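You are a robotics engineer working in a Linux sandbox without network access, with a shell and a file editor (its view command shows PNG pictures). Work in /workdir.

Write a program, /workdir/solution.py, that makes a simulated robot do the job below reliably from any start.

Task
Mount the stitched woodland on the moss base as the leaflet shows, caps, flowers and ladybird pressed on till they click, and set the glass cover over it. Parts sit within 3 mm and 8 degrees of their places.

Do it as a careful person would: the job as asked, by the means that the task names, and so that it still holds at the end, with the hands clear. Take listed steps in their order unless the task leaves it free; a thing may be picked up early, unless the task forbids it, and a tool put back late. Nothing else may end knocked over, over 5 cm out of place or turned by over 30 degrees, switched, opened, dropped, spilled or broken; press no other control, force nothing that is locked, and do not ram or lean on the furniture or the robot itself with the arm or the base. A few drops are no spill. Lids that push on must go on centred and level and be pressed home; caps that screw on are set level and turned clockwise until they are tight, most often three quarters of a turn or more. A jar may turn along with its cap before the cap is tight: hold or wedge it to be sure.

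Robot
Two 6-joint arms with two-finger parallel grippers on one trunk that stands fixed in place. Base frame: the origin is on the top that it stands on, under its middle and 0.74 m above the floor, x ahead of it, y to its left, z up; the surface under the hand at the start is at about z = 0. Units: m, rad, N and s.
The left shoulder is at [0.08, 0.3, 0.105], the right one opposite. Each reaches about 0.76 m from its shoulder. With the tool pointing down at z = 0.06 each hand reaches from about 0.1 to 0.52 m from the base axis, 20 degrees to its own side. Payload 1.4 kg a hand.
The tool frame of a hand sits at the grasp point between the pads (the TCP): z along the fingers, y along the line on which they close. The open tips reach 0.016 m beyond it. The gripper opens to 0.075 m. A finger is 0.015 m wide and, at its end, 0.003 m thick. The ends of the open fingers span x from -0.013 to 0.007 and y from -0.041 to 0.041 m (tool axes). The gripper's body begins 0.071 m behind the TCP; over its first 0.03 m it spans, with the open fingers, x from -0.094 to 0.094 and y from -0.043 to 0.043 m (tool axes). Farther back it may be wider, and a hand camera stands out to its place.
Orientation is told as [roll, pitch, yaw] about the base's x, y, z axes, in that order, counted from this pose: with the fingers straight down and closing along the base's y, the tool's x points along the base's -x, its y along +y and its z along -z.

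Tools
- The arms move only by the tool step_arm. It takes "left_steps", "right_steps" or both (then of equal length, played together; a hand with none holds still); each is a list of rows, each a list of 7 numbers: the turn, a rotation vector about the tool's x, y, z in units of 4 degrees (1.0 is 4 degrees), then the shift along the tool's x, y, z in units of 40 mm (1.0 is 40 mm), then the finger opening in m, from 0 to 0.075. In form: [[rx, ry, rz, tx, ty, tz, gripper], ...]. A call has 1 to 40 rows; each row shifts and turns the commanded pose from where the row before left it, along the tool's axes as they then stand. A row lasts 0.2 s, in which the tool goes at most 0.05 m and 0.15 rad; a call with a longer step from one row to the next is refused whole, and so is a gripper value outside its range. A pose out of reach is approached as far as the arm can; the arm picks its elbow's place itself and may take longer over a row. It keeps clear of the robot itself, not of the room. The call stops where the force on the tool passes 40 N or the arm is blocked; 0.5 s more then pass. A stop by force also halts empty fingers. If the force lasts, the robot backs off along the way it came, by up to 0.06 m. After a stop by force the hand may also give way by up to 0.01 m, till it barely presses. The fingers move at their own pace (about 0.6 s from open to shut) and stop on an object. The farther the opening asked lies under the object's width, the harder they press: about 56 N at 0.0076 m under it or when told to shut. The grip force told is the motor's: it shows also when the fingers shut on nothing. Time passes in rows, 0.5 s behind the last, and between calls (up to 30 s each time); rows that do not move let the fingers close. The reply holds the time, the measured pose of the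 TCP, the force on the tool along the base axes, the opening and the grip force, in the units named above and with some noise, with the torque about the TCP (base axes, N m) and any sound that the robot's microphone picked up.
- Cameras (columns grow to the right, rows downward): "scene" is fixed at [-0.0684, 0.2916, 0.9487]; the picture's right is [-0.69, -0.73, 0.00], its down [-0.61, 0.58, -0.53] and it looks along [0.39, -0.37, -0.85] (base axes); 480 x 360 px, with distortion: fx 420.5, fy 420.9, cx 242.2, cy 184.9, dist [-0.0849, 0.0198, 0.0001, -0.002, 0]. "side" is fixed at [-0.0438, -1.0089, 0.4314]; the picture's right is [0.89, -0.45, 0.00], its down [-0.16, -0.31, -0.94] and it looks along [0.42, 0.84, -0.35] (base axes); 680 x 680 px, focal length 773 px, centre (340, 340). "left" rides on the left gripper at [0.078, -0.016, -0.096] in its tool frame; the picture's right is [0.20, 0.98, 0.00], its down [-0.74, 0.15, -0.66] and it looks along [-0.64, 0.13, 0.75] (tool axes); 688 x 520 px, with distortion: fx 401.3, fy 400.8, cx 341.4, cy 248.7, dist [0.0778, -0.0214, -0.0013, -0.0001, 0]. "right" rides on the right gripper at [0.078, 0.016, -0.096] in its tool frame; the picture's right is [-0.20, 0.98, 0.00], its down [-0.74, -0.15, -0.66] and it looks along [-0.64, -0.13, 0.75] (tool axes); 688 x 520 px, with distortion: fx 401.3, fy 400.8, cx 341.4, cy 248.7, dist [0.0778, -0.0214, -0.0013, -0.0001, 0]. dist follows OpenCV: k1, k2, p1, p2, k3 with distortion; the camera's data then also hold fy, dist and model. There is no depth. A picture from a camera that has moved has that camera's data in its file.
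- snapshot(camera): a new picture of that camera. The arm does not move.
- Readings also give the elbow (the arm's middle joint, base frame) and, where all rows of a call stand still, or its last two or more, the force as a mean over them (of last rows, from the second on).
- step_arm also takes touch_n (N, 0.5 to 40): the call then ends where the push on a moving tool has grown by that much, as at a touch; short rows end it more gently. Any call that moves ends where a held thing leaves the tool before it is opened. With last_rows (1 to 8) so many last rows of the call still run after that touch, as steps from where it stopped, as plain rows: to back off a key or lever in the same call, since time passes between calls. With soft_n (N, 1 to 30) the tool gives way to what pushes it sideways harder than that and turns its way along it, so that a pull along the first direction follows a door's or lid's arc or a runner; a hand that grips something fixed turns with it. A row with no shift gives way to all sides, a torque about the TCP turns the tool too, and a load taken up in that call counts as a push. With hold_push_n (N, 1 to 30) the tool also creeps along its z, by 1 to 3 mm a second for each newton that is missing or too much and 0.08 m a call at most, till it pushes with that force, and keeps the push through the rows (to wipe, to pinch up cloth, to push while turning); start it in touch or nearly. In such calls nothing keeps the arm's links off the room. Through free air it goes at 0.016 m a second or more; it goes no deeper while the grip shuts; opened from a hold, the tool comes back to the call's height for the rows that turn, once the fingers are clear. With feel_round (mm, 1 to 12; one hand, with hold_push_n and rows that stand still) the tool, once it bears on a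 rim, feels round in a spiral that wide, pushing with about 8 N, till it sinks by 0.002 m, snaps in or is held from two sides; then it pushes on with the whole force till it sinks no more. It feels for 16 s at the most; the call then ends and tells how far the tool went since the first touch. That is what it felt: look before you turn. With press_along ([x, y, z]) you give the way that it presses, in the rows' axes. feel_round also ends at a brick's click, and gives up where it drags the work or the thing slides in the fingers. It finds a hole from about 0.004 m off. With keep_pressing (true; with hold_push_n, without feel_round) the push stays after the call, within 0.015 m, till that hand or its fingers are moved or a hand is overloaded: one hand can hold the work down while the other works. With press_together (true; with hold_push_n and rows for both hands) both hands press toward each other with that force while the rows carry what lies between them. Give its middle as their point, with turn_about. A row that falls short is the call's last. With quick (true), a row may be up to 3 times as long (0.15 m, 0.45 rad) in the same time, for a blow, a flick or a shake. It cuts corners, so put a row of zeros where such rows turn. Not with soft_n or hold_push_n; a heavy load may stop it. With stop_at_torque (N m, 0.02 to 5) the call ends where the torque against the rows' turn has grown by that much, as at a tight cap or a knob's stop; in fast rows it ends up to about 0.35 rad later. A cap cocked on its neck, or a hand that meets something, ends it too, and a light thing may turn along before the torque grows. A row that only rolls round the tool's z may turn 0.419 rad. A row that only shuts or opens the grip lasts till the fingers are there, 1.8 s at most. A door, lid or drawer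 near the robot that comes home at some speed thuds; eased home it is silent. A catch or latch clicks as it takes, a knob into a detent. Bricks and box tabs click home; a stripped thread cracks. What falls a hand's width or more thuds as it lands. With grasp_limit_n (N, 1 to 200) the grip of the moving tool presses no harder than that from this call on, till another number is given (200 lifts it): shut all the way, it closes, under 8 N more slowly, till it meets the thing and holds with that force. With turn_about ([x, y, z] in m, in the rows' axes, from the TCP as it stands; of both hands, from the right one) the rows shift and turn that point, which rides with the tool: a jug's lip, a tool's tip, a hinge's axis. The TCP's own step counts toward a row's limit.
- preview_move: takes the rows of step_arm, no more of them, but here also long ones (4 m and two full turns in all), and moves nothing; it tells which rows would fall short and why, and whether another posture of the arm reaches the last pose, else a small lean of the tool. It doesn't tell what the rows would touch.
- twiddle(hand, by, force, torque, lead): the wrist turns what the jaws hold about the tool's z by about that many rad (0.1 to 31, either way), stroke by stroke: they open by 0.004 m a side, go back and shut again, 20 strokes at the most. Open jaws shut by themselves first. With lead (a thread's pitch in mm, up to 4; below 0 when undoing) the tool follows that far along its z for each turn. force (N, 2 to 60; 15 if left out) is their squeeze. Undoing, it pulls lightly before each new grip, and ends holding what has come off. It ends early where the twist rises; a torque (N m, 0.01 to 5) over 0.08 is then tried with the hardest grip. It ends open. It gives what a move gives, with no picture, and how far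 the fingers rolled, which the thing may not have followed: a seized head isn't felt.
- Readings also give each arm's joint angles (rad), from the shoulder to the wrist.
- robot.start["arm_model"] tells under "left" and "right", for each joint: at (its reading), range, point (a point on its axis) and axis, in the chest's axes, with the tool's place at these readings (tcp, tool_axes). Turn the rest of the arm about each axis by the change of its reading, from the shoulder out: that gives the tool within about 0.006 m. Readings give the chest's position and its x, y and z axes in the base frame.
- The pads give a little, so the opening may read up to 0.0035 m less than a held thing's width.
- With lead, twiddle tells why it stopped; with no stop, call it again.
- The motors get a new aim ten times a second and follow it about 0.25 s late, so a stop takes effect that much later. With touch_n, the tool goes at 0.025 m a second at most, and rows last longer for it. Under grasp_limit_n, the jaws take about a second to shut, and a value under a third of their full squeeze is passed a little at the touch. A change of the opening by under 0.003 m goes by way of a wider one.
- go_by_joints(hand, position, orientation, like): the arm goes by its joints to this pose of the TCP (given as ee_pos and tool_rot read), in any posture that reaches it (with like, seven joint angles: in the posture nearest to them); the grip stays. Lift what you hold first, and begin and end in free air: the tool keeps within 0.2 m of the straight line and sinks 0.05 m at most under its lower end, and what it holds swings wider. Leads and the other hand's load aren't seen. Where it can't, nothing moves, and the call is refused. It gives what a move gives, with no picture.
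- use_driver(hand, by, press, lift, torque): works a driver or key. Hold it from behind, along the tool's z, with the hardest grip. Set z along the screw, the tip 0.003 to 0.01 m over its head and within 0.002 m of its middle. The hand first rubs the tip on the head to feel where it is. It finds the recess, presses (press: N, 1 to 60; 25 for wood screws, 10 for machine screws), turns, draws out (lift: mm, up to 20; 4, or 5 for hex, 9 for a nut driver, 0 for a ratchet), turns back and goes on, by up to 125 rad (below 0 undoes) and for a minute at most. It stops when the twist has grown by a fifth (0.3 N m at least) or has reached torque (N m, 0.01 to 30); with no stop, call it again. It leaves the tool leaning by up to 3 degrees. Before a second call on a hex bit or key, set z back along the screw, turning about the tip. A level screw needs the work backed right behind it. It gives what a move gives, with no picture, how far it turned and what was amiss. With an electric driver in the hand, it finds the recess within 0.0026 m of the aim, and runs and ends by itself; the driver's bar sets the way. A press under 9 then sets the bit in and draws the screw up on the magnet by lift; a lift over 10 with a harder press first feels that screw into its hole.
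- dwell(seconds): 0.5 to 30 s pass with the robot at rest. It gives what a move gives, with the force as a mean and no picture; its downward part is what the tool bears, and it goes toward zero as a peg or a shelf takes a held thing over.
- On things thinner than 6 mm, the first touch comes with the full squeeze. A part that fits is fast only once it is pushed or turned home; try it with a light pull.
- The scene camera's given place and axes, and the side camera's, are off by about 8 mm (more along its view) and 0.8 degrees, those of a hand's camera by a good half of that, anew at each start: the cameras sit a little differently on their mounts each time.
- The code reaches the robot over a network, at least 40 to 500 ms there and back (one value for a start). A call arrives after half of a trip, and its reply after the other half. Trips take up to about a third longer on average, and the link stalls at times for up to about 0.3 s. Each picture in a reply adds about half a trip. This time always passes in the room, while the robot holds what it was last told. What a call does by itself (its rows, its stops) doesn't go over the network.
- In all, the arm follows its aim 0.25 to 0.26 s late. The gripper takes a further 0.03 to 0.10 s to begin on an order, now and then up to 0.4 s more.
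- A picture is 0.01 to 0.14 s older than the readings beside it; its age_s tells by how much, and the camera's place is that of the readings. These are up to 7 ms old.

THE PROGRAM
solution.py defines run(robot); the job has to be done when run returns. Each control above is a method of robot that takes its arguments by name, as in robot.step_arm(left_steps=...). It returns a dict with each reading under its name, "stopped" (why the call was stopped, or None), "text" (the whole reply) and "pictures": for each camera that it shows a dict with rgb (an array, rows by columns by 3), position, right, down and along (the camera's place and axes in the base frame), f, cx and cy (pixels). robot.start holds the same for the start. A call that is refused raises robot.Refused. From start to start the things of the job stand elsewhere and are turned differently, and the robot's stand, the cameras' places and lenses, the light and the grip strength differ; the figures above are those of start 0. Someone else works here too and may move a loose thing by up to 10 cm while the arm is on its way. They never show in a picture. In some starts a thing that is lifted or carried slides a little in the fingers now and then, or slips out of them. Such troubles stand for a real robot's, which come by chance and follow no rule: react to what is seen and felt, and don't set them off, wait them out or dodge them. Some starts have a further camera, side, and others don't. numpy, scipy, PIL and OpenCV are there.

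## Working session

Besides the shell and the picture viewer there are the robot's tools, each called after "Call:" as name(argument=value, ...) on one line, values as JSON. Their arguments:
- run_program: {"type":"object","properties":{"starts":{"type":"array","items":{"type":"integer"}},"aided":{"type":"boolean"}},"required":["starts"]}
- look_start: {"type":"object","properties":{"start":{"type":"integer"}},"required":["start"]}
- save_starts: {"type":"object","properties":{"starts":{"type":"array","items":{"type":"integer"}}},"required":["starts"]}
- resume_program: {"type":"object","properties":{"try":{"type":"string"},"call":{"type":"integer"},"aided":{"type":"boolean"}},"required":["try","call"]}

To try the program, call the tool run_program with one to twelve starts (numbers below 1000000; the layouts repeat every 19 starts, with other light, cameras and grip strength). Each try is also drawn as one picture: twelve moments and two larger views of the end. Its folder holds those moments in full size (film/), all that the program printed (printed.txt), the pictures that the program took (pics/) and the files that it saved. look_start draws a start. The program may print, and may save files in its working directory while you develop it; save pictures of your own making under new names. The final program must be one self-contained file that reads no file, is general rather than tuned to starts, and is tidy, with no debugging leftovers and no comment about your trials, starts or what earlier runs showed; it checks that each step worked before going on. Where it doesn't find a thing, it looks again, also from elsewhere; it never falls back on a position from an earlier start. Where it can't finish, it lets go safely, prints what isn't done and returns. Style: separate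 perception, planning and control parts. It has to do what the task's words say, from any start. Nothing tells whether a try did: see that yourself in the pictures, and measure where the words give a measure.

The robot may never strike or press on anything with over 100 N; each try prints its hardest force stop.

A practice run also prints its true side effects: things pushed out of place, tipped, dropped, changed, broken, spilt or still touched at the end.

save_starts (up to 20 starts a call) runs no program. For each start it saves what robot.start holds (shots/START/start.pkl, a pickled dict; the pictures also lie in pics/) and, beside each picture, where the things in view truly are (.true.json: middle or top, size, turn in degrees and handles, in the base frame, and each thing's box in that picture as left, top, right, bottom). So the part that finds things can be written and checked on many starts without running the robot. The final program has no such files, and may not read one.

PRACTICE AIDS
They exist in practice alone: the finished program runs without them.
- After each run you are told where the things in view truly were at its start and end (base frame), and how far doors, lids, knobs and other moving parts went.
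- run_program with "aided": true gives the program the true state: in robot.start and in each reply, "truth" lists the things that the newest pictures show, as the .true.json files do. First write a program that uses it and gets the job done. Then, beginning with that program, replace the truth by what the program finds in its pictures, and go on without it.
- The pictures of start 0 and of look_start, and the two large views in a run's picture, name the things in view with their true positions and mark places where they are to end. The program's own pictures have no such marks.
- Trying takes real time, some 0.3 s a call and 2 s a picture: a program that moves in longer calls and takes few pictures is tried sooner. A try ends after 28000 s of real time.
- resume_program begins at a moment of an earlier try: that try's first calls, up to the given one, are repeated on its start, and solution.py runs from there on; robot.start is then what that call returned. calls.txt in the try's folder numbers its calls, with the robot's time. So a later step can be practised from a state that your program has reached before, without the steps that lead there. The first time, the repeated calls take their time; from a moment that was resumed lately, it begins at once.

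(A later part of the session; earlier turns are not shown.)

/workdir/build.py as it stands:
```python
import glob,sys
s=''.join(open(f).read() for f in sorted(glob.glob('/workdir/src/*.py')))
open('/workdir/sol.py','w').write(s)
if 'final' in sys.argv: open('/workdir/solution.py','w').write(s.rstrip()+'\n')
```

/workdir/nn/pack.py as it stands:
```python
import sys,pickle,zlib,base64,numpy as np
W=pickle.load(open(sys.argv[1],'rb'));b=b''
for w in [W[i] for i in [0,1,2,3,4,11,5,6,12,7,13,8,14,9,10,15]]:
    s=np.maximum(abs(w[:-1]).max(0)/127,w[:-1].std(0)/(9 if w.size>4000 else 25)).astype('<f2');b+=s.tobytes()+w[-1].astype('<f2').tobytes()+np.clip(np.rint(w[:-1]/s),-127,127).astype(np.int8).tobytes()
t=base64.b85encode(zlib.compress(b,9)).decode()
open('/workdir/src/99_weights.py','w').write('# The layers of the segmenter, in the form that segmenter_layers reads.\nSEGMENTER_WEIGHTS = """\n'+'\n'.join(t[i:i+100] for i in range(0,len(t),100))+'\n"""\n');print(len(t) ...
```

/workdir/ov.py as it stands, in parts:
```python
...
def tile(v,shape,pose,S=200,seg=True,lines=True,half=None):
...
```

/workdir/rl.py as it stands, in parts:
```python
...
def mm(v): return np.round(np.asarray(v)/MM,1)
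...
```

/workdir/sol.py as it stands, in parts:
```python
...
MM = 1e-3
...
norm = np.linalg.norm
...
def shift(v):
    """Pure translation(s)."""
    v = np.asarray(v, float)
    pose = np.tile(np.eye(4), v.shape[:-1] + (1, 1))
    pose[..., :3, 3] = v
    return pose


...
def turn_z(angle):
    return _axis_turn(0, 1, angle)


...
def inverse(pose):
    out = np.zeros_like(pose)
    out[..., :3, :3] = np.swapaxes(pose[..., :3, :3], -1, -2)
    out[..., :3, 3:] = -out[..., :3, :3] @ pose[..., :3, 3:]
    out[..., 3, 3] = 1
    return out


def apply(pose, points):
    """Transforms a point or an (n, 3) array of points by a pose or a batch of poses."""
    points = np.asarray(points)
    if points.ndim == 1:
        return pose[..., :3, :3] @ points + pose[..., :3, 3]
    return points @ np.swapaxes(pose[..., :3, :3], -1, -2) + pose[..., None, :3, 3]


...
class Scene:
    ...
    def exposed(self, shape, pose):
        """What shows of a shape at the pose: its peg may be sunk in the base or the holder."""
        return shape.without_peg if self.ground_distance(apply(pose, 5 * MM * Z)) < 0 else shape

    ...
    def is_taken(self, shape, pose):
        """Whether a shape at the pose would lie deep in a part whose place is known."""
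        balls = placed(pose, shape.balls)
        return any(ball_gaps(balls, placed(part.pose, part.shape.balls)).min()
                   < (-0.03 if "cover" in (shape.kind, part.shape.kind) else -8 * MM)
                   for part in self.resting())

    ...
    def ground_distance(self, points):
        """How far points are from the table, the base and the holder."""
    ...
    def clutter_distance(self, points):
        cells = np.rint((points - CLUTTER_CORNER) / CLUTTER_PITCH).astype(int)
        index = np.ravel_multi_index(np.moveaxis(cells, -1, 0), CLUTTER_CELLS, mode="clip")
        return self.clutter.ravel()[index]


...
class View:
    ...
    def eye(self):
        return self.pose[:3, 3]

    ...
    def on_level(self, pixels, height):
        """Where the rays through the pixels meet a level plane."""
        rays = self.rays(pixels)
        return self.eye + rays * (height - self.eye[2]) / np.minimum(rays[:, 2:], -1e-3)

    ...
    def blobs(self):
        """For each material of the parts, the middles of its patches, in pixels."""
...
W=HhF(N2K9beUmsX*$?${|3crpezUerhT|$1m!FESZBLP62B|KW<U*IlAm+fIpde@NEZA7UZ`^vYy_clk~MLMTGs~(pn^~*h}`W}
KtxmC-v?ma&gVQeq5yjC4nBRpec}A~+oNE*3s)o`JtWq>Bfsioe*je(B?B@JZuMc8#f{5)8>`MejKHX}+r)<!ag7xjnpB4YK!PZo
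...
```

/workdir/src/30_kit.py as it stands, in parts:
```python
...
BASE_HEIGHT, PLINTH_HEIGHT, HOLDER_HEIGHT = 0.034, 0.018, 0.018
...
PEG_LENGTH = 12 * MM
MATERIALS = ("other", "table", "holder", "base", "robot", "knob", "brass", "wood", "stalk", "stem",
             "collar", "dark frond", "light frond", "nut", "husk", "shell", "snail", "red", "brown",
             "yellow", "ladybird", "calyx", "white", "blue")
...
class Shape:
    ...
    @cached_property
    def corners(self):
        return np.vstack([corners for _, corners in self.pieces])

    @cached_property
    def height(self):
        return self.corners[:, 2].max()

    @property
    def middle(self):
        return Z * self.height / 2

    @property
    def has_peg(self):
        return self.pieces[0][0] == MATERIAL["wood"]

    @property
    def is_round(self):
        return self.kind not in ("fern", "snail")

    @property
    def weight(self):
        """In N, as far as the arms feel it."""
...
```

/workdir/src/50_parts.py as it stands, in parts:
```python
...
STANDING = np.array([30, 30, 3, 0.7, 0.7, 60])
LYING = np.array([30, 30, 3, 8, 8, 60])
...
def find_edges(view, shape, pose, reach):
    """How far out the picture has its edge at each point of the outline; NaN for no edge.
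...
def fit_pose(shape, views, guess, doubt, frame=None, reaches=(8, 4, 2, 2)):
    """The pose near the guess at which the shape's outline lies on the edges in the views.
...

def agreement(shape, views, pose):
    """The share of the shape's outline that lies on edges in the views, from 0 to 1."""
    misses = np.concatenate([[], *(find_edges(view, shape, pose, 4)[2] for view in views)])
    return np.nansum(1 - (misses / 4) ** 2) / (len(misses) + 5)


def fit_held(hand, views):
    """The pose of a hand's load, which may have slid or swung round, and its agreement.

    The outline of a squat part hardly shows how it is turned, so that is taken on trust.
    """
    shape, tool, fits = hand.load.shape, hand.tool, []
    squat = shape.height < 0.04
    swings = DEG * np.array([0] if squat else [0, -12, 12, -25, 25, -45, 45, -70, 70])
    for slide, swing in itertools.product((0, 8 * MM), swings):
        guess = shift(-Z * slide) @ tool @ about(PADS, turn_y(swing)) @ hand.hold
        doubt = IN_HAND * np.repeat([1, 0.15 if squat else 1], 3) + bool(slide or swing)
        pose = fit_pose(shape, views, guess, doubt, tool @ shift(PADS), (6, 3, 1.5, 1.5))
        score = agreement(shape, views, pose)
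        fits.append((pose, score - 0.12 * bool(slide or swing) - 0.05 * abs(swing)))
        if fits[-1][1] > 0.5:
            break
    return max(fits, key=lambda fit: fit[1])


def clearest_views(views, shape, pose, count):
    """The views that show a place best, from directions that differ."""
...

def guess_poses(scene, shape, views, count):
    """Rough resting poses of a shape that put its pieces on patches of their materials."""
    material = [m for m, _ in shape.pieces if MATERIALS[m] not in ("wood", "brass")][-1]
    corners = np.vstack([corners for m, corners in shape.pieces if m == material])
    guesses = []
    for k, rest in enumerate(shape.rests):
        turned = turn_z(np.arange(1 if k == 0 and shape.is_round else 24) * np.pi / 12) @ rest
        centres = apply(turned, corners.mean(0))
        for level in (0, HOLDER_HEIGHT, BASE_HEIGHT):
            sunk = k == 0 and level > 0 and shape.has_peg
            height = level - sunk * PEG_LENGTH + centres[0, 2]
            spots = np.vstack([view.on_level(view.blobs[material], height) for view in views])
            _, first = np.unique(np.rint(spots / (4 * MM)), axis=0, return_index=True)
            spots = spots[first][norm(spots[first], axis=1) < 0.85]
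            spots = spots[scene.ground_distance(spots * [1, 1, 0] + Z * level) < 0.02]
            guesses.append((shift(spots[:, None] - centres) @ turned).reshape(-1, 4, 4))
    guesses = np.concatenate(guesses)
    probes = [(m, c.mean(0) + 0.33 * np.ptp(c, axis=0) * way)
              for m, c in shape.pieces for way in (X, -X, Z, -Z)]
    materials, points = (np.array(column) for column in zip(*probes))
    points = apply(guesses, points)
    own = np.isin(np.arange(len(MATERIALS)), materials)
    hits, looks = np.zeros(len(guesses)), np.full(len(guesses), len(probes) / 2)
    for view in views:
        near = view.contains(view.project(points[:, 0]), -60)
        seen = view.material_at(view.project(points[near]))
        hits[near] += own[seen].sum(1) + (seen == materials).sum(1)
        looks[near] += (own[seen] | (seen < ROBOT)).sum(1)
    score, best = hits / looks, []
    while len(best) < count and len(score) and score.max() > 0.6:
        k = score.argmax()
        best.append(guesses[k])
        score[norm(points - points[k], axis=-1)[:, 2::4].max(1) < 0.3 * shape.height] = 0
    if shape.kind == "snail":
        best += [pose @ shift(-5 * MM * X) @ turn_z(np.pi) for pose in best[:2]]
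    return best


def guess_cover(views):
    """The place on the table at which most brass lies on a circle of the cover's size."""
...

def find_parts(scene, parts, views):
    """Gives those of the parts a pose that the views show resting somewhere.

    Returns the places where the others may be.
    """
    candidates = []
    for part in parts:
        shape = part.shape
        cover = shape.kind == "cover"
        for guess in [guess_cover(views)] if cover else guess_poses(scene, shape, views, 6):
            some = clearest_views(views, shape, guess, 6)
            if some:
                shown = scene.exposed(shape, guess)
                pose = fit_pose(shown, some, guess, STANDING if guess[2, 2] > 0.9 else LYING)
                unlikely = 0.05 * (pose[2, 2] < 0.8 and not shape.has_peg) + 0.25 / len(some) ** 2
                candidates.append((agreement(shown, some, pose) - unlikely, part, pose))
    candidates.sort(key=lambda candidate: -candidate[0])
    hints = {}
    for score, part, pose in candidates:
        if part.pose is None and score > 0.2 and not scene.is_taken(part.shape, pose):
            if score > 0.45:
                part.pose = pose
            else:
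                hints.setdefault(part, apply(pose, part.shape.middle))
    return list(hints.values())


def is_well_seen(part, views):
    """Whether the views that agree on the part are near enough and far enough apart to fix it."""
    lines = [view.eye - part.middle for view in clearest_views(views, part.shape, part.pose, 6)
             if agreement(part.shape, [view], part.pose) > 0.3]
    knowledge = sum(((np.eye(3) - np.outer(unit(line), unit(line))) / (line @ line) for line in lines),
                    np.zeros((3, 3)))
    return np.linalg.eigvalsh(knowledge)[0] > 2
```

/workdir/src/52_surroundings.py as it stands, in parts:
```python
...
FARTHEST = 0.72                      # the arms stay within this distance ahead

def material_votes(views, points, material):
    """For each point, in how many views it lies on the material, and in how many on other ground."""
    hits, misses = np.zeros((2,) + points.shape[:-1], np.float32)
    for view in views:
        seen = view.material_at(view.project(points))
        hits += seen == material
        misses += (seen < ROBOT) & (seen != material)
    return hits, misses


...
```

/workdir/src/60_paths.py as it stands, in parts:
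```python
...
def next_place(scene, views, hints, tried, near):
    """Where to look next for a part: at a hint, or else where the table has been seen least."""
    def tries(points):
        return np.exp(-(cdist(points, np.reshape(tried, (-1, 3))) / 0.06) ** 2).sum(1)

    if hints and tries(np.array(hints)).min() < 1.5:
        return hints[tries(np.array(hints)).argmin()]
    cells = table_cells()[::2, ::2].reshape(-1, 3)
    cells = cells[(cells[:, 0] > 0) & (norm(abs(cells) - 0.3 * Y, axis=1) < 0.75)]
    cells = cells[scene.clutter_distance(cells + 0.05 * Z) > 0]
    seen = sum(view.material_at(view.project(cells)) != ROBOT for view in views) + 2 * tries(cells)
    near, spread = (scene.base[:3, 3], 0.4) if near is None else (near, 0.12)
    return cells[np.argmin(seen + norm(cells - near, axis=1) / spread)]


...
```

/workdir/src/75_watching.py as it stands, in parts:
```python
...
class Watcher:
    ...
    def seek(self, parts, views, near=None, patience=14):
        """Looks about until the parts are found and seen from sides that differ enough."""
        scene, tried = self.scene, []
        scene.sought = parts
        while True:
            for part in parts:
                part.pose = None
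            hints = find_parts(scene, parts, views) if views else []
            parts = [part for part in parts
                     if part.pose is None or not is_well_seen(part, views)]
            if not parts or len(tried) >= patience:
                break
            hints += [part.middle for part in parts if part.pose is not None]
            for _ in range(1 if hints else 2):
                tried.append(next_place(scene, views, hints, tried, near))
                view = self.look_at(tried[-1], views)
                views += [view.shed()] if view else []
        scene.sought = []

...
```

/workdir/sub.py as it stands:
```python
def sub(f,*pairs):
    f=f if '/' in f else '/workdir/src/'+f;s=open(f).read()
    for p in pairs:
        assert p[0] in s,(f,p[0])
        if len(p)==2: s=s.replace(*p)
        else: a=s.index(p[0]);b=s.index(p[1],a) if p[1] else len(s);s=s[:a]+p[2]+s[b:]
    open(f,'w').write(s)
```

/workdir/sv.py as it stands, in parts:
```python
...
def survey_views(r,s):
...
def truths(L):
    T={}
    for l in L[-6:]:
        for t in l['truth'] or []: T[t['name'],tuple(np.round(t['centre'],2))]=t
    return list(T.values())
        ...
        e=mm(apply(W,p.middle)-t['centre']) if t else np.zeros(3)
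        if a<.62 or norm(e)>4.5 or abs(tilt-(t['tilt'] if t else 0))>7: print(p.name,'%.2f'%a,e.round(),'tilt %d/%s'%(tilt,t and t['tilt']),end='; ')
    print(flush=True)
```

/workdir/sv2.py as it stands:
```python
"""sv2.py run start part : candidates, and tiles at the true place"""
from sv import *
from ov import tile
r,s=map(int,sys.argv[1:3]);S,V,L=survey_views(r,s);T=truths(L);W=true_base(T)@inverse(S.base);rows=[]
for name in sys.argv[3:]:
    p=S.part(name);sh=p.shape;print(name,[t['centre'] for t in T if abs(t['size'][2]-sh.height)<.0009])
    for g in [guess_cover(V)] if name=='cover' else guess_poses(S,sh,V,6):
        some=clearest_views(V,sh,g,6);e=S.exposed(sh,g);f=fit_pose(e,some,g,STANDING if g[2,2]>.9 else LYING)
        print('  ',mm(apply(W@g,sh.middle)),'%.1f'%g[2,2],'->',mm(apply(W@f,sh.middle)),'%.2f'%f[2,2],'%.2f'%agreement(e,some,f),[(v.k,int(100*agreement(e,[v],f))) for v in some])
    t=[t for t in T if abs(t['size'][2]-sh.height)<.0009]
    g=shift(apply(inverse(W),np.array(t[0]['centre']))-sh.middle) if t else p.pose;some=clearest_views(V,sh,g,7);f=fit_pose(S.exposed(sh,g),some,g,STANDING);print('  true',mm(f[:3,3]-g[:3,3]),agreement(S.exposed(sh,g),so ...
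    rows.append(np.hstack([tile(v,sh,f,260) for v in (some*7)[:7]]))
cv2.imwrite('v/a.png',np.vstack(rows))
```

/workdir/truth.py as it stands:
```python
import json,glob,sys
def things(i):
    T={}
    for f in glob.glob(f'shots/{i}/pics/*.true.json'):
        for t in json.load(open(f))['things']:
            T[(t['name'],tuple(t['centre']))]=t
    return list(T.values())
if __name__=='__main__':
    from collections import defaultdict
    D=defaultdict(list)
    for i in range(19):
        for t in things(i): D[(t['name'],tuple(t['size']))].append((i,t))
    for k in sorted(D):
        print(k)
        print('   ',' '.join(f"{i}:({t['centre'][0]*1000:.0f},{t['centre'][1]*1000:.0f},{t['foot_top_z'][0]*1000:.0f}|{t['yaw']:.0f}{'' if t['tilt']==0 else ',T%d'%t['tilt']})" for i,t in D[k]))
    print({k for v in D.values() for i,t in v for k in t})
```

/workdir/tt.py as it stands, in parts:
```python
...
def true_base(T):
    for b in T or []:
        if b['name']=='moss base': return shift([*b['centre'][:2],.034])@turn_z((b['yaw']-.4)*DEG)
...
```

```bash
cd /workdir && python3 nn/pack.py nn/w5.pkl; python3 build.py; rm cache/*.pkl; (timeout 500 python3 sv.py 14 0 2 8 > tmp/a.txt &  timeout 500 python3 sv.py 14 9 10 15 > tmp/b.txt; wait; cat tmp/a.txt tmp/b.txt); cat rl.py; ls runs/006_start1 | head
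```

```text
144463
0 53 cpu 7: tall stalk 0.72 [-1.  2.  4.] tilt 0/0; cover 0.44 [ 3.  0. -7.] tilt 0/0; 
2 46 cpu 7: snail 0.46 [-0.  4.  5.] tilt 0/0; medium stalk 0.58 [-0.  5.  3.] tilt 0/0; tall stalk MISSING; white flower 0.56 [0. 4. 4.] tilt 0/0; cover 0.62 [ 3. -5. -6.] tilt 1/0; 
8 48 cpu 5: inner acorn 0.84 [-4.  2. -1.] tilt 0/0; outer acorn 0.77 [-2.  7.  2.] tilt 0/0; snail 0.67 [-4.  5.  1.] tilt 0/0; short stalk 0.75 [-2.  6. -0.] tilt 0/0; medium stalk 0.70 [-4.  5.  0.] tilt 0/0; tall stalk 0.82 [-2.  5. -2.] tilt 0/0; short fern 0.75 [-1.  5.  0.] tilt 90/93; tall stem 0.92 [-1.  5. -1.] tilt 0/0; yellow cap 0.90 [ 5.  3. -0.] tilt 0/0; white flower 0.87 [-1.  6. -1.] tilt 0/0; brown cap 0.93 [3. 4. 0.] tilt 0/0; blue flower 0.80 [0. 0. 0.] tilt 25/None; cover 0.69 [ 9. -4. -4.] tilt 1/0; 
9 50 cpu 6: short stalk 0.50 [-0.  2.  1.] tilt 0/0; tall stalk 0.69 [-1.  1.  4.] tilt 0/0; red cap 0.88 [  3.   3. -16.] tilt 178/0; cover 0.59 [ 5. -3. -5.] tilt 1/0; 
10 37 cpu 6: tall stalk 0.64 [-1.  3.  5.] tilt 0/0; white flower 0.85 [ 2.  1. -1.] tilt 10/0; red cap 0.85 [  3.   4. -15.] tilt 176/0; ladybird 0.94 [0. 0. 0.] tilt 179/None; cover 0.71 [ 8. -1. -6.] tilt 1/0; 
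15 40 cpu 5: medium stalk 0.62 [0. 0. 0.] tilt 0/None; tall stalk MISSING; short fern 0.76 [-4.  1.  3.] tilt 91/93; blue flower 0.52 [0. 0. 0.] tilt 45/None; red cap 0.93 [  3.   2. -18.] tilt 179/0; cover 0.68 [ 8. -0. -6.] tilt 1/0; 
"""loading traced runs"""
from dev0 import *
import glob
def rdir(r,s): return glob.glob('/workdir/runs/%03d_start%d'%(r,s))[0]
def views(d):
    L=[];f=open(d+'/views.pkl','rb')
    while True:
        try: L.append(pickle.load(f))
        except Exception: break
    for k,l in enumerate(L): l['v'].file=d+'/v/%03d.png'%k
    return L
def rgb(v): v.rgb=cv2.imread(v.file)[...,::-1].copy();return v
def scene_of(d):
    S=Scene();S.base,S.holder=d['base'],d['holder']
    if 'clutter' in d: S.clutter=d['clutter'].astype('f4')
    for p in S.parts: p.pose=d['poses'][p.name];p.mounted=p.name in d['mounted']
    for n,h in S.hands.items():
        e=d['hands'][n];h.kinematics=Kinematics(h.side,e['errors']);h.balance,h.q,h.opening,h.hold,h.grip=e['balance'],e['q'],e['opening'],e['hold'],e.get('grip');h.load=e['load'] and S.part(e['load'])
    return S
def mm(v): return np.round(np.asarray(v)/MM,1)
def ps(T): return '%s r%s'%(mm(T[:3,3]),np.round(turn_vector(T)/DEG,1))
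calls.txt
film
film.png
log.pkl
pics
printed.txt
solution.py
```

```bash
cd /workdir && timeout 300 python3 sv2.py 14 15 "tall stalk" "medium stalk" "blue flower" "red cap"; cp v/a.png v/b.png; timeout 300 python3 sv2.py 14 2 "tall stalk" "snail" "white flower"
```

```text
tall stalk [[0.421, 0.49, 0.05]]
   [419.8 491.7  65.5] 1.0 -> [419.8 491.6  54.4] 1.00 0.59 [(4, 52), (38, 60), (6, 66), (13, 69), (32, 30), (10, 52)]
   [163.7 211.3  43.5] 1.0 -> [162.1 215.8  42.5] 1.00 0.33 [(29, 23), (33, 38), (8, 31), (28, 24), (37, 29), (9, 34)]
   [539.8 455.4  43.5] 1.0 -> [539.9 454.9  42.8] 1.00 0.41 [(38, 68), (4, 47), (7, 45), (34, 0), (10, 48), (32, 9)]
   [428.4 517.9  26.4] -0.1 -> [430.4 516.8  26.1] 0.11 0.20 [(38, 9), (4, 11), (6, 15), (13, 45), (33, 24), (10, 15)]
   [472.1 502.7   8.4] -0.1 -> [479.1 499.8   8.2] -0.04 0.06 [(38, 4), (4, 11), (6, 3), (13, 4), (30, 6), (10, 4)]
   [411.1 473.1  42.4] -0.1 -> [401.8 474.4  42. ] -0.03 0.19 [(10, 21), (6, 7), (38, 37), (13, 10), (33, 16), (4, 11)]
  true [ 0.3  2.8 -1.7] 0.8064755799134357
medium stalk [[0.54, 0.452, 0.033]]
   [420.6 493.5  54.5] 1.0 -> [420.3 492.   55.8] 1.00 0.56 [(38, 57), (4, 44), (6, 67), (13, 64), (33, 48), (10, 34)]
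   [541.2 456.3  32.5] 1.0 -> [539.8 455.   31.8] 1.00 0.61 [(38, 66), (4, 72), (7, 80), (34, 17), (10, 77), (30, 14)]
   [163.8 213.   32.5] 1.0 -> [161.9 215.7  31.8] 1.00 0.37 [(29, 27), (33, 42), (37, 28), (8, 35), (28, 27), (30, 44)]
   [425.4 504.7  32.5] 1.0 -> [421.3 493.   37.2] 1.00 0.62 [(38, 60), (4, 54), (6, 53), (13, 61), (33, 61), (10, 51)]
   [425.2 502.5  41.8] -0.1 -> [428.1 499.6  41.7] 0.05 0.18 [(38, 27), (4, 7), (6, 3), (13, 16), (33, 8), (10, 31)]
   [426.9 511.3  25.8] -0.1 -> [427.8 508.9  22.4] 0.11 0.21 [(38, 16), (4, 9), (6, 8), (13, 47), (33, 26), (10, 16)]
  true [ 0.1  3.2 -0.7] 0.6350027633269077
blue flower [[0.413, 0.583, 0.027]]
   [205.4 563.6  11.4] 0.4 -> [204.4 563.7   9.8] 0.52 0.29 [(14, 13), (34, 23), (33, 32), (0, 44), (36, 25), (15, 0)]
   [202.7 565.9  11.4] 0.4 -> [203.5 566.5  10.5] 0.55 0.30 [(14, 34), (33, 26), (0, 24), (34, 41), (36, 15), (15, 0)]
   [207.4 565.6  11.4] 0.4 -> [202.7 568.3   7.1] 0.68 0.46 [(14, 33), (33, 34), (0, 68), (34, 25), (36, 33), (6, 49)]
   [200.9 558.8  11.4] 0.4 -> [199.2 559.2  11.8] 0.61 0.32 [(14, 31), (33, 26), (15, 0), (34, 45), (6, 39), (0, 18)]
   [202.4 570.4  11.4] 0.4 -> [200.7 566.6   9.7] 0.70 0.52 [(14, 52), (33, 19), (36, 62), (0, 59), (34, 31), (15, 0)]
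   [200.2 561.3  11.4] 0.4 -> [201.2 567.2   9.1] 0.77 0.37 [(14, 35), (33, 36), (15, 0), (36, 30), (34, 51), (0, 21)]
  true [0.1 1.5 0.2] 0.4101390080963229
red cap [[0.235, -0.031, 0.014]]
   [246.4 -19.7  26. ] 0.0 -> [245.5 -20.4  26.4] -0.03 0.22 [(33, 28), (37, 0), (23, 17), (31, 18), (30, 26), (8, 32)]
   [233.2 -27.2  13.5] -1.0 -> [237.8 -28.4  -4.1] -1.00 0.93 [(37, 68), (33, 86), (35, 86), (30, 88), (31, 88), (8, 87)]
   [245.7 -24.7  13.5] -1.0 -> [237.9 -28.5  -4.1] -1.00 0.93 [(33, 86), (37, 70), (31, 88), (30, 88), (23, 77), (8, 87)]
   [241.3 -31.9  13.5] -1.0 -> [237.8 -28.6  -4.2] -1.00 0.93 [(33, 86), (35, 86), (37, 71), (30, 88), (31, 88), (8, 87)]
   [225.7 -37.9  13.5] -1.0 -> [228.1 -37.6   5. ] -1.00 0.17 [(33, 5), (37, 67), (35, 8), (30, 5), (31, 10), (8, 8)]
   [232.  -26.6  13.5] 1.0 -> [237.5 -28.9  11.5] 1.00 0.87 [(37, 50), (33, 89), (35, 87), (30, 79), (31, 83), (8, 88)]
  true [ 2.5  2.5 -2. ] 0.866631324332026
tall stalk [[0.421, 0.29, 0.05]]
   [-198.5 -374.9    8.4] -0.1 -> [-194.4 -374.2    8.3] -0.07 0.07 [(31, 5), (44, 9), (33, 8), (32, 0), (29, 8)]
   [-194.1 -380.6    8.4] -0.1 -> [-198.2 -380.4    7.9] -0.04 0.08 [(44, 8), (31, 28), (33, 0), (32, 0), (29, 11)]
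   [-174.9 -411.6   26.4] -0.1 -> [-174.9 -411.6   26.4] -0.05 0.00 [(44, 0), (31, 0), (32, 0), (29, 0)]
   [-177.9 -388.     8.4] -0.1 -> [-182.9 -382.9    9.8] -0.14 0.05 [(44, 8), (31, 4), (32, 0), (33, 0), (29, 7)]
   [-185.5 -387.7    8.4] -0.1 -> [-187.9 -385.6    6.5] -0.13 0.07 [(44, 15), (31, 0), (33, 1), (32, 0), (29, 4)]
   [-179.6 -361.4    8.4] -0.1 -> [-175.5 -352.8    7.9] 0.01 0.07 [(31, 0), (44, 12), (33, 7), (32, 0), (29, 9)]
  true [-0.1  3.6  0.8] 0.8233357989062291
snail [[0.133, 0.406, 0.018]]
   [132.  407.6  23.9] 1.0 -> [132.5 410.   23.4] 1.00 0.46 [(45, 71), (6, 41), (42, 33), (7, 19), (21, 43), (38, 29)]
   [133.4 416.1  17.9] 1.0 -> [132.4 412.3  20.9] 1.00 0.39 [(45, 72), (6, 30), (42, 15), (15, 8), (7, 35), (21, 40)]
   [136.2 400.2  23.9] 1.0 -> [136.9 406.3  24.7] 1.00 0.21 [(45, 18), (6, 15), (7, 8), (42, 13), (21, 24), (38, 45)]
   [130.6 404.2  25. ] 0.0 -> [129.4 400.2  27.9] 0.17 0.30 [(45, 34), (6, 35), (42, 26), (7, 19), (21, 36), (38, 5)]
   [138.1 406.1  25. ] 0.0 -> [139.9 406.5  27.1] 0.32 0.28 [(45, 35), (6, 32), (7, 15), (42, 8), (21, 44), (38, 15)]
   [129.1 423.6  23.9] 1.0 -> [129.9 415.4  24.3] 1.00 0.38 [(45, 51), (6, 34), (15, 11), (42, 42), (21, 28), (38, 21)]
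   [132.2 412.6  23.9] 1.0 -> [130.8 413.5  22.8] 1.00 0.42 [(45, 53), (6, 46), (42, 22), (7, 36), (21, 46), (15, 15)]
   [130.  419.7  17.9] 1.0 -> [129.6 412.6  22.1] 1.00 0.45 [(45, 59), (15, 29), (6, 38), (42, 20), (21, 49), (7, 47)]
  true [0.4 3.3 2.9] 0.4293175838728888
white flower [[0.178, 0.308, 0.009]]
   [175.4 306.5  11.4] 0.4 -> [176.7 310.1  15.1] 0.62 0.37 [(42, 17), (7, 81), (45, 19), (8, 25), (40, 43), (34, 19)]
   [177.7 310.1  11.4] 0.4 -> [177.4 310.3  15.2] 0.49 0.41 [(42, 24), (7, 33), (45, 29), (8, 74), (40, 25), (34, 39)]
   [174.2 311.7  11.4] 0.4 -> [177.  310.3  15. ] 0.60 0.38 [(42, 16), (7, 82), (45, 20), (8, 25), (40, 42), (34, 20)]
   [177.9 310.5   8.5] 1.0 -> [178.5 311.6  13.3] 1.00 0.56 [(42, 15), (7, 78), (45, 68), (8, 46), (40, 69), (34, 18)]
   [181.1 307.1  11.4] 0.4 -> [179.9 309.4  13.5] 0.86 0.39 [(42, 25), (7, 46), (45, 37), (8, 31), (40, 46), (34, 22)]
   [177.4 303.5  11.4] 0.4 -> [176.8 309.4  14.7] 0.62 0.35 [(42, 12), (7, 82), (45, 17), (8, 20), (40, 44), (34, 22)]
  true [0.4 2.9 2.5] 0.5582790688976002
```

View /workdir/v/b.png

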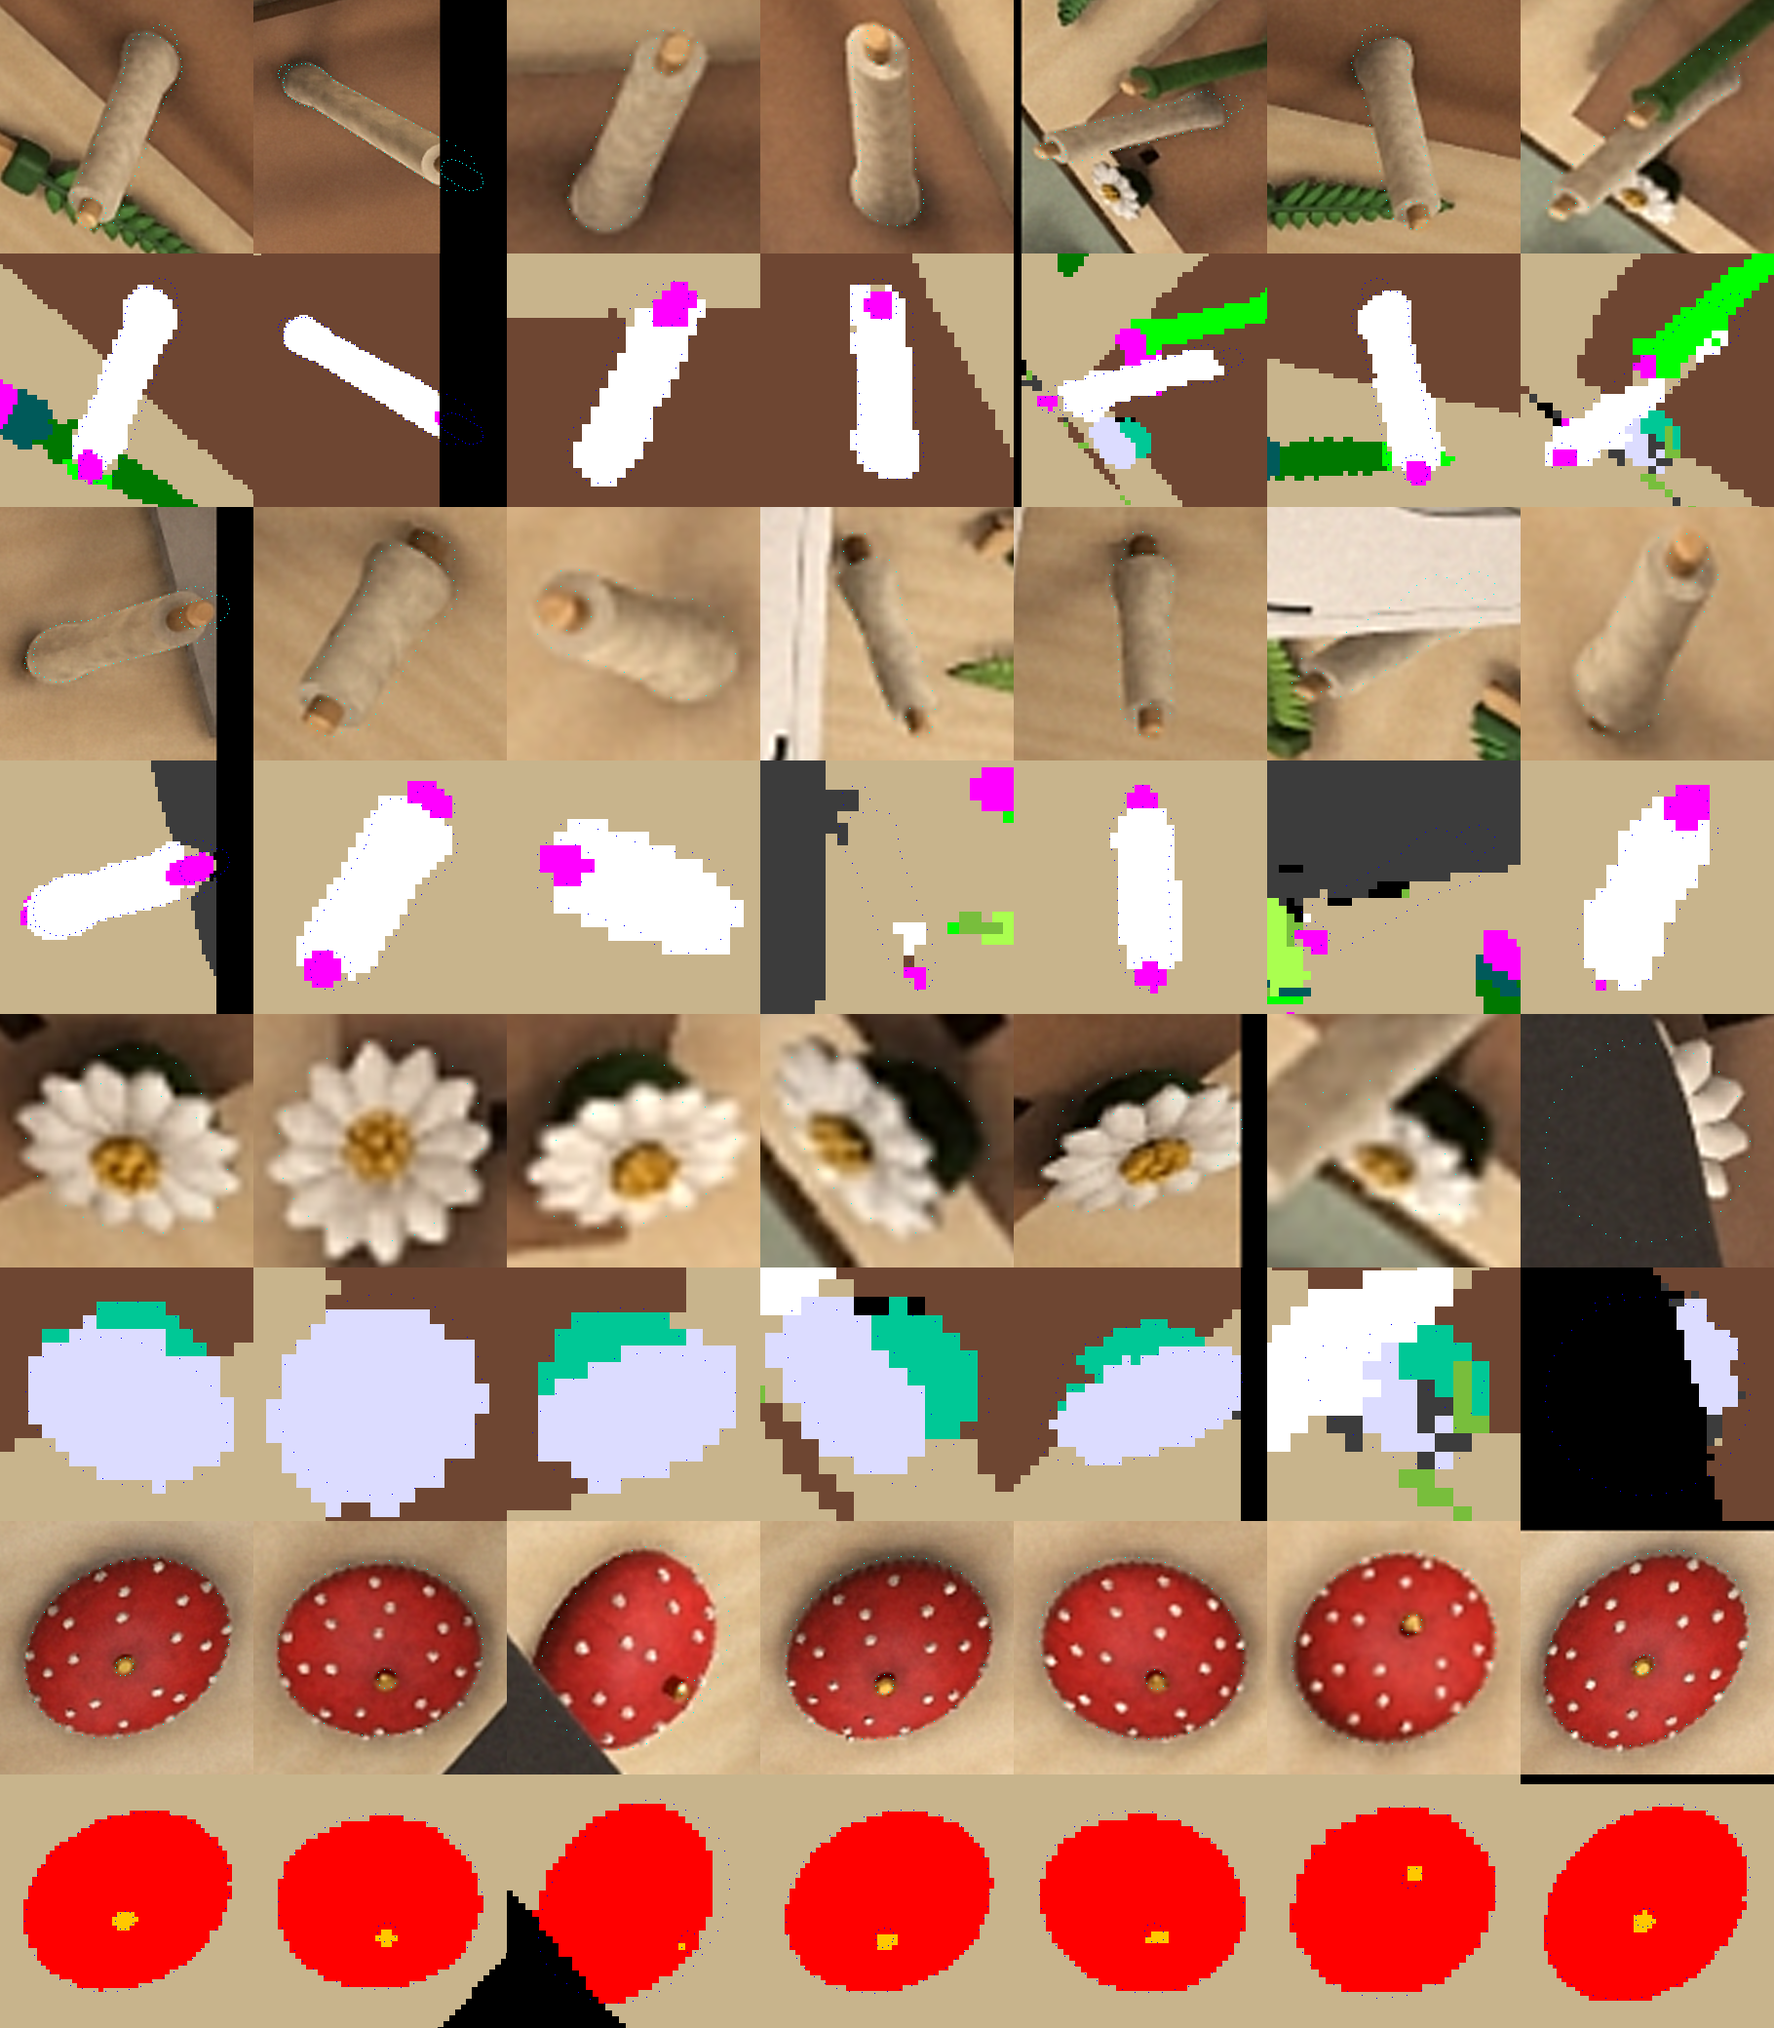

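```bash
cd /workdir && cat t_find.py surv.py; sed -n 1,25p t_route.py; ls tmp | head -80 | tr '\n' ' '
```

```text
from dev0 import *
import truth
CC=pickle.load(open('CC.pkl','rb'));OUT={}
for run,C in CC.items():
    n=int(run.split('start')[1])
    if sys.argv[1:] and str(n) not in sys.argv: continue
    b=C.truth;W=C.base@inverse(shift([*b['centre'][:2],.034])@turn_z((b['yaw']-.4)*DEG));T=truth.things(n)
    V=[v for v in C.views if v.opening<.004];t=[time.process_time()]
    for v in V: v.rgb=cv2.imread(v.file)[...,::-1].copy();v.size=np.array([688,520])
    bal={h:colour_balance([v.rgb for v in V if v.hand==h]) for h in SIDES}
    for v in V: v.balance=bal[v.hand];v.segments;v.rgb=None
    S=Scene();S.base=C.base;t+=[time.process_time()]
    for h in SIDES: S.hands[h].kinematics=C.arms[h]
    S.holder=find_holder(V);H=map_clutter(V);t+=[time.process_time()]
    find_parts(S,S.parts,V);t+=[time.process_time()]
    sy=[t for t in T if t['name']=='tall toadstool stalk'][0]['centre'][1];hh=inverse(W)@S.holder
    print(n,np.diff(t).round(),'holder',((hh[:2,3]-[.337,sy-.035])/MM).round(),(heading(hh)/DEG).round(1),end=' | ');E=[]
    for p in S.parts:
        if p.pose is None: print(p.name,'MISSING',end='; ');continue
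        e=min([(norm(apply(inverse(W),p.middle)-t['centre'])/MM) for t in T if abs(t['size'][2]-p.shape.height)<.0012]+[999])
        if e<15: E.append(e)
        if p.score<.8 or e>5 and p.name not in('ladybird','blue flower'): print(p.name,'%.2f %.0fmm'%(p.score,e),end='; ')
    print('med %.1f %.2f'%(np.median(E),np.median([p.score for p in S.parts if p.pose is not None])))
    pickle.dump(dict(base=S.base,holder=S.holder,H=H,arms=C.arms,poses={p.name:p.pose for p in S.parts},scores={p.name:getattr(p,'score',0) for p in S.parts}),open('tmp/scene%d.pkl'%n,'wb'))
from vis0 import *
L=load('runs/004_start4')
def mask(h):
    l=[l for l in L if l['h']==h and l['tag']=='grip'][3];im=cv2.imread(l['file']).max(2)
    return cv2.dilate((im<105).astype(np.uint8),np.ones((21,21)))==0,l['cam']
h='left';M,cd=mask(h);M[:10]=M[-10:]=0;M[:,:10]=M[:,-10:]=0
rr,aa=np.meshgrid(np.arange(.08,.72,.02),np.radians(np.arange(-100,101,5)))
X=np.stack([.06+rr*np.cos(aa),.3+rr*np.sin(aa),0*rr+.01],-1)
def cover(q):
    p,R=fk(h,q);c,Rc=camT(h);cam=Cam(cd,p+R@c,R@Rc);uv=cam.proj(X).round().astype(int);v=(X-cam.p)@cam.R
    i=(v[...,2]>.05)&(uv[...,0]>=0)&(uv[...,0]<688)&(uv[...,1]>=0)&(uv[...,1]<520)
    i&=M[uv[...,1].clip(0,519),uv[...,0].clip(0,687)]
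    return i*np.clip((.62-np.linalg.norm(v,axis=2))/.15,0,1)
rng=np.random.default_rng(0);C=[]
while len(C)<1500:
    q=rng.uniform([0,-1.2,.5,.8,-1.1,-1.9],[0,.6,2.6,1.42,1.1,1.9]);S=body_spheres(h,q)
    if (S[:13,2]-S[:13,3]).min()<.215 or (np.hypot(S[:,0]-.06,S[:,1]-.3)+S[:,3]).max()>.44 or (S[:,0]-S[:,3]).min()<-.12: continue
    if np.hypot(S[:13,0]-.06,S[:13,1]-.3).min()<.12: continue
    c=cover(q)
    if c.sum()<150: continue
    a0=-(c*aa).sum()/c.sum();a0=np.clip(a0,-.3,.3)
    C.append((q,a0,sum(cover(q+[a0+a,0,0,0,0,0]) for a in (-1.2,-.4,.4,1.2))))
def score(ks): t=sum(C[k][2] for k in ks);return (1-np.exp(-t*.8)).mean()
ks=[0,1,2]
for it in range(9): ks[it%3]=max(range(len(C)),key=lambda k:score(ks[:it%3]+[k]+ks[it%3+1:]))
for k in ks: print(C[k][0].round(2),round(C[k][1],2),fk(h,C[k][0])[0])
t=sum(C[k][2] for k in ks);print(score(ks));print('\n'.join(''.join(str(min(9,int(v+.5))) for v in r) for r in t.T[::2]))
from dev0 import *
def getscene(n):
    d=pickle.load(open('/workdir/tmp/scene%d.pkl'%n,'rb'));S=Scene();S.base=d['base'];S.holder=d['holder'];H=d['H'];H[:25]=0;H=np.minimum(H,leaflet_slope(H>0));H[93:]=.45;S.set_clutter(H)
    for h in SIDES: S.hands[h].kinematics=d['arms'][h];S.hands[h].q=np.array([.7*SIDES[h],-.3,1.35,1.3,0,0])
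    for p,k in zip(S.parts,KIT): p.pose=d['poses'].get(p.name);p.shape=k.shape
    S.sought=[];return S
KIT=make_kit()
def gs(g): return '%d/%d/%d'%(g.width/MM,apply(g.pose,Z*.011)[2]/MM+.5,np.round(np.arctan2(g.pose[2,0],-g.pose[2,2])/DEG))
if __name__=='__main__':
  for n in map(int,sys.argv[1:]):
    S=getscene(n);rng=np.random.default_rng(0);t=time.process_time();print(n,end=': ')
    for p in S.parts:
        if p.pose is not None:
            P=RoutePlanner(S,p,rng);r=P.plan()
            if r.cost==np.inf: print('\n ',p.name,'INF',np.array([P.costs(h,x,P.grips).min() for x in(p.pose,S.seat(p)) for h in S.hands.values()]).round(1),p.middle.round(2),'alone %.1f'%RoutePlanner(S,p,rng,S.parts[S.parts.index(p):]).plan().cost,end='; ')
            elif r.cost>4: print(p.name,r.hand.name[0],'hand' if r.takers else 'set' if r.spot is not None else '',gs(r.grip),'%.1f'%r.cost,end='; ')
        p.pose=S.seat(p)
    print('cpu %.0f'%(time.process_time()-t))
999_start0 a.txt b.txt chain1.log chain2.log e.py l3.log lab1.log scene0.pkl scene1.pkl scene11.pkl scene12.pkl scene13.pkl scene14.pkl scene16.pkl scene17.pkl scene18.pkl scene2.pkl scene3.pkl scene4.pkl scene5.pkl scene6.pkl scene7.pkl seg_14_0_157fc5.pkl seg_14_0_d02198.pkl seg_14_10_157fc5.pkl seg_14_10_d02198.pkl seg_14_15_157fc5.pkl seg_14_15_d02198.pkl seg_14_2_157fc5.pkl seg_14_2_d02198.pkl seg_14_8_157fc5.pkl seg_14_8_d02198.pkl seg_14_9_157fc5.pkl seg_14_9_d02198.pkl src_013 train1.log train2.log train3.log x_start7 
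```

```bash
cd /workdir && cat > tmp/e.py <<'EOF'
import sys;sys.path.insert(0,'/workdir')
from sub import sub
sub('30_kit.py',('''    @property
    def weight(self):''','''    @property
    def roughness(self):
        """How far the true outline strays from the modelled one."""
        return MM * {"fern": 3, "flower": 2, "snail": 2}.get(self.kind, 1.3)

    @property
    def weight(self):'''))
sub('50_parts.py',
('def agreement(','def fit_held','''def agreement(shape, views, pose):
    """The share of the shape's outline that lies on edges in the views, from 0 to 1."""
    misses = []
    for view in views:
        reach = max(shape.roughness * view.focal[0] / norm(pose[:3, 3] - view.eye), 4)
        misses += list(find_edges(view, shape, pose, reach)[2] / reach)
    return np.nansum(1 - np.square(misses)) / (len(misses) + 5)


'''),
('def guess_poses(','    probes = [(m, c.mean','''def guess_poses(scene, shape, rest, views, count):
    """Rough poses of a shape, resting in the given way, that put it on patches of its materials."""
    material = [m for m, _ in shape.pieces if MATERIALS[m] not in ("wood", "brass")][-1]
    corners = np.vstack([corners for m, corners in shape.pieces if m == material])
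    upright = abs(rest[2, 2]) > 0.99
    turned = turn_z(np.arange(1 if upright and shape.is_round else 24) * np.pi / 12) @ rest
    centres, guesses = apply(turned, corners.mean(0)), []
    for level in (0, HOLDER_HEIGHT, BASE_HEIGHT):
        for sunk in {0, PEG_LENGTH * (upright and level > 0 and shape.has_peg)}:
            spots = np.vstack([view.on_level(view.blobs[material], level - sunk + centres[0, 2])
                               for view in views])
            spots = spots[np.unique(np.rint(spots / (4 * MM)), axis=0, return_index=True)[1]]
            grounded = abs(scene.ground_distance(spots * [1, 1, 0] + Z * level)) < 0.012
            spots = spots[grounded & is_within_reach(spots)]
            guesses.append((shift(spots[:, None] - centres) @ turned).reshape(-1, 4, 4))
    guesses = np.concatenate(guesses)
'''),
('''< 0.3 * shape.height] = 0''','''< 5 * MM + 0.06 * shape.height] = 0'''),
('def find_parts(','def is_well_seen','''def candidate_poses(scene, shape, views):
    """Poses in which the views may show the shape at rest, each with a score of up to 1."""
    if shape.kind == "cover":
        guesses = [guess_cover(views)]
    else:
        guesses = [guess for rest in shape.rests for guess in guess_poses(scene, shape, rest, views)]
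    for guess in guesses:
        some = clearest_views(views, shape, guess, 6)
        if some:
            shown = scene.exposed(shape, guess)
            pose = fit_pose(shown, some, guess, STANDING if guess[2, 2] > 0.9 else LYING)
            afloat = scene.ground_distance(apply(pose, shown.corners)).min()
            unlikely = (0.1 * (pose[2, 2] < 0.98 and not shape.has_peg) + (afloat / 0.025) ** 2
                        + 0.25 / len(some) ** 2 - 0.2 * (shape.kind == "cover"))
            yield agreement(shown, some, pose) - unlikely, pose


def find_parts(scene, parts, views, least_score):
    """Gives those of the parts a pose that the views show resting somewhere.

    Returns the places where the others may be.
    """
    candidates = [(score, pose, part) for part in parts
                  for score, pose in candidate_poses(scene, part.shape, views)]
    hints = {}
    for score, pose, part in sorted(candidates, key=lambda candidate: -candidate[0]):
        if part.pose is None and score > 0.2 and not scene.is_taken(part.shape, pose):
            if score > least_score:
                part.pose = pose
            else:
                hints.setdefault(part, apply(pose, part.shape.middle))
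    return list(hints.values())


'''),
('def guess_poses(scene, shape, rest, views, count):','def guess_poses(scene, shape, rest, views):'),
('    score, best = hits / looks, []','    if shape.kind == "snail"','''    score, best = hits / looks, []
    while len(best) < 5 and len(score) and score.max() > 0.6:
        k = score.argmax()
        best.append(guesses[k])
        apart = norm(points - points[k], axis=-1)[:, 2::4].max(1)
        score *= np.interp(apart, [7 * MM, 10 * MM, 0.02 + 0.3 * shape.height], [0, 0.7, 1])
'''),
)
sub('52_surroundings.py',('''

def material_votes''','''

def is_within_reach(points):
    return ((points[:, 0] > 0) & (points[:, 0] < FARTHEST)
            & (norm(abs(points) - 0.3 * Y, axis=1) < 0.8))


def material_votes'''))
sub('60_paths.py',('''    cells = cells[(cells[:, 0] > 0) & (norm(abs(cells) - 0.3 * Y, axis=1) < 0.75)]
    cells = cells[scene.clutter_distance(cells + 0.05 * Z) > 0]''','''    cells = cells[is_within_reach(cells) & (scene.clutter_distance(cells + 0.05 * Z) > 0)]'''))
sub('75_watching.py',('find_parts(scene, parts, views) if views','find_parts(scene, parts, views, 0.52 - 0.015 * len(tried)) if views'))
sub('./sv.py',('find_parts(S,S.parts,V)','find_parts(S,S.parts,V,.35)'),('norm(e)>4.5','norm(e)>8'),('a<.62','a<.58'))
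EOF
python3 tmp/e.py; python3 build.py; (timeout 500 python3 sv.py 14 0 2 8 > tmp/a.txt &  timeout 500 python3 sv.py 14 9 10 15 > tmp/b.txt; wait; cat tmp/a.txt tmp/b.txt)
```

```text
0 53 cpu 13: cover 0.44 [ 3.  0. -7.] tilt 0/0; 
2 46 cpu 12: snail 0.48 [-0.  3.  4.] tilt 0/0; medium stalk 0.58 [-0.  5.  3.] tilt 0/0; white flower 0.56 [0. 4. 4.] tilt 0/0; cover 0.62 [ 3. -5. -6.] tilt 1/0; 
8 48 cpu 12: blue flower 0.80 [0. 0. 0.] tilt 25/None; cover 0.69 [ 9. -4. -4.] tilt 1/0; 
9 50 cpu 9: short stalk 0.50 [-0.  2.  1.] tilt 0/0; 
10 37 cpu 7: cover 0.71 [ 8. -1. -6.] tilt 1/0; 
15 40 cpu 7: cover 0.68 [ 8. -0. -6.] tilt 1/0; 
```

```bash
cd /workdir && cat > sv2.py <<'EOF'
"""sv2.py run start part : candidates, and tiles at the best one"""
from sv import *
from ov import tile
r,s=map(int,sys.argv[1:3]);S,V,L=survey_views(r,s);T=truths(L);W=true_base(T)@inverse(S.base) if T else np.eye(4);rows=[]
for name in sys.argv[3:]:
    p=S.part(name);sh=p.shape;print(name,[t['centre'] for t in T if abs(t['size'][2]-sh.height)<.0009])
    C=sorted(candidate_poses(S,sh,V),key=lambda c:-c[0])
    for sc,f in C[:4]: print('  %.2f'%sc,mm(apply(W@f,sh.middle)),'%.2f'%f[2,2],[(v.k,int(100*agreement(S.exposed(sh,f),[v],f))) for v in clearest_views(V,sh,f,6)])
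    t=[t for t in T if abs(t['size'][2]-sh.height)<.0009]
    f=shift(apply(inverse(W),np.array(t[0]['centre']))-sh.middle) if 'TRUE' in os.environ else C[0][1];some=clearest_views(V,sh,f,6)
    rows.append(np.hstack([tile(v,sh,f,160) for v in (some*7)[:6]]))
cv2.imwrite('v/a.png',np.vstack(rows))
EOF
timeout 200 python3 sv2.py 14 8 "blue flower"
```

```text
blue flower [[0.477, 0.238, 0.009]]
  0.68 [197.1 224.5   8.4] 0.90 [(12, 73), (7, 73), (23, 68), (21, 81), (42, 51), (13, 74)]
  0.61 [195.7 224.3   6.8] 1.00 [(12, 66), (7, 50), (39, 43), (21, 77), (13, 50), (42, 44)]
  0.28 [196.3 220.8  18.7] 1.00 [(12, 66), (7, 16), (39, 13), (21, 70), (13, 17), (42, 4)]
  0.21 [195.6 224.8  12.8] -1.00 [(12, 32), (7, 32), (23, 24), (21, 34), (42, 20), (13, 31)]
```

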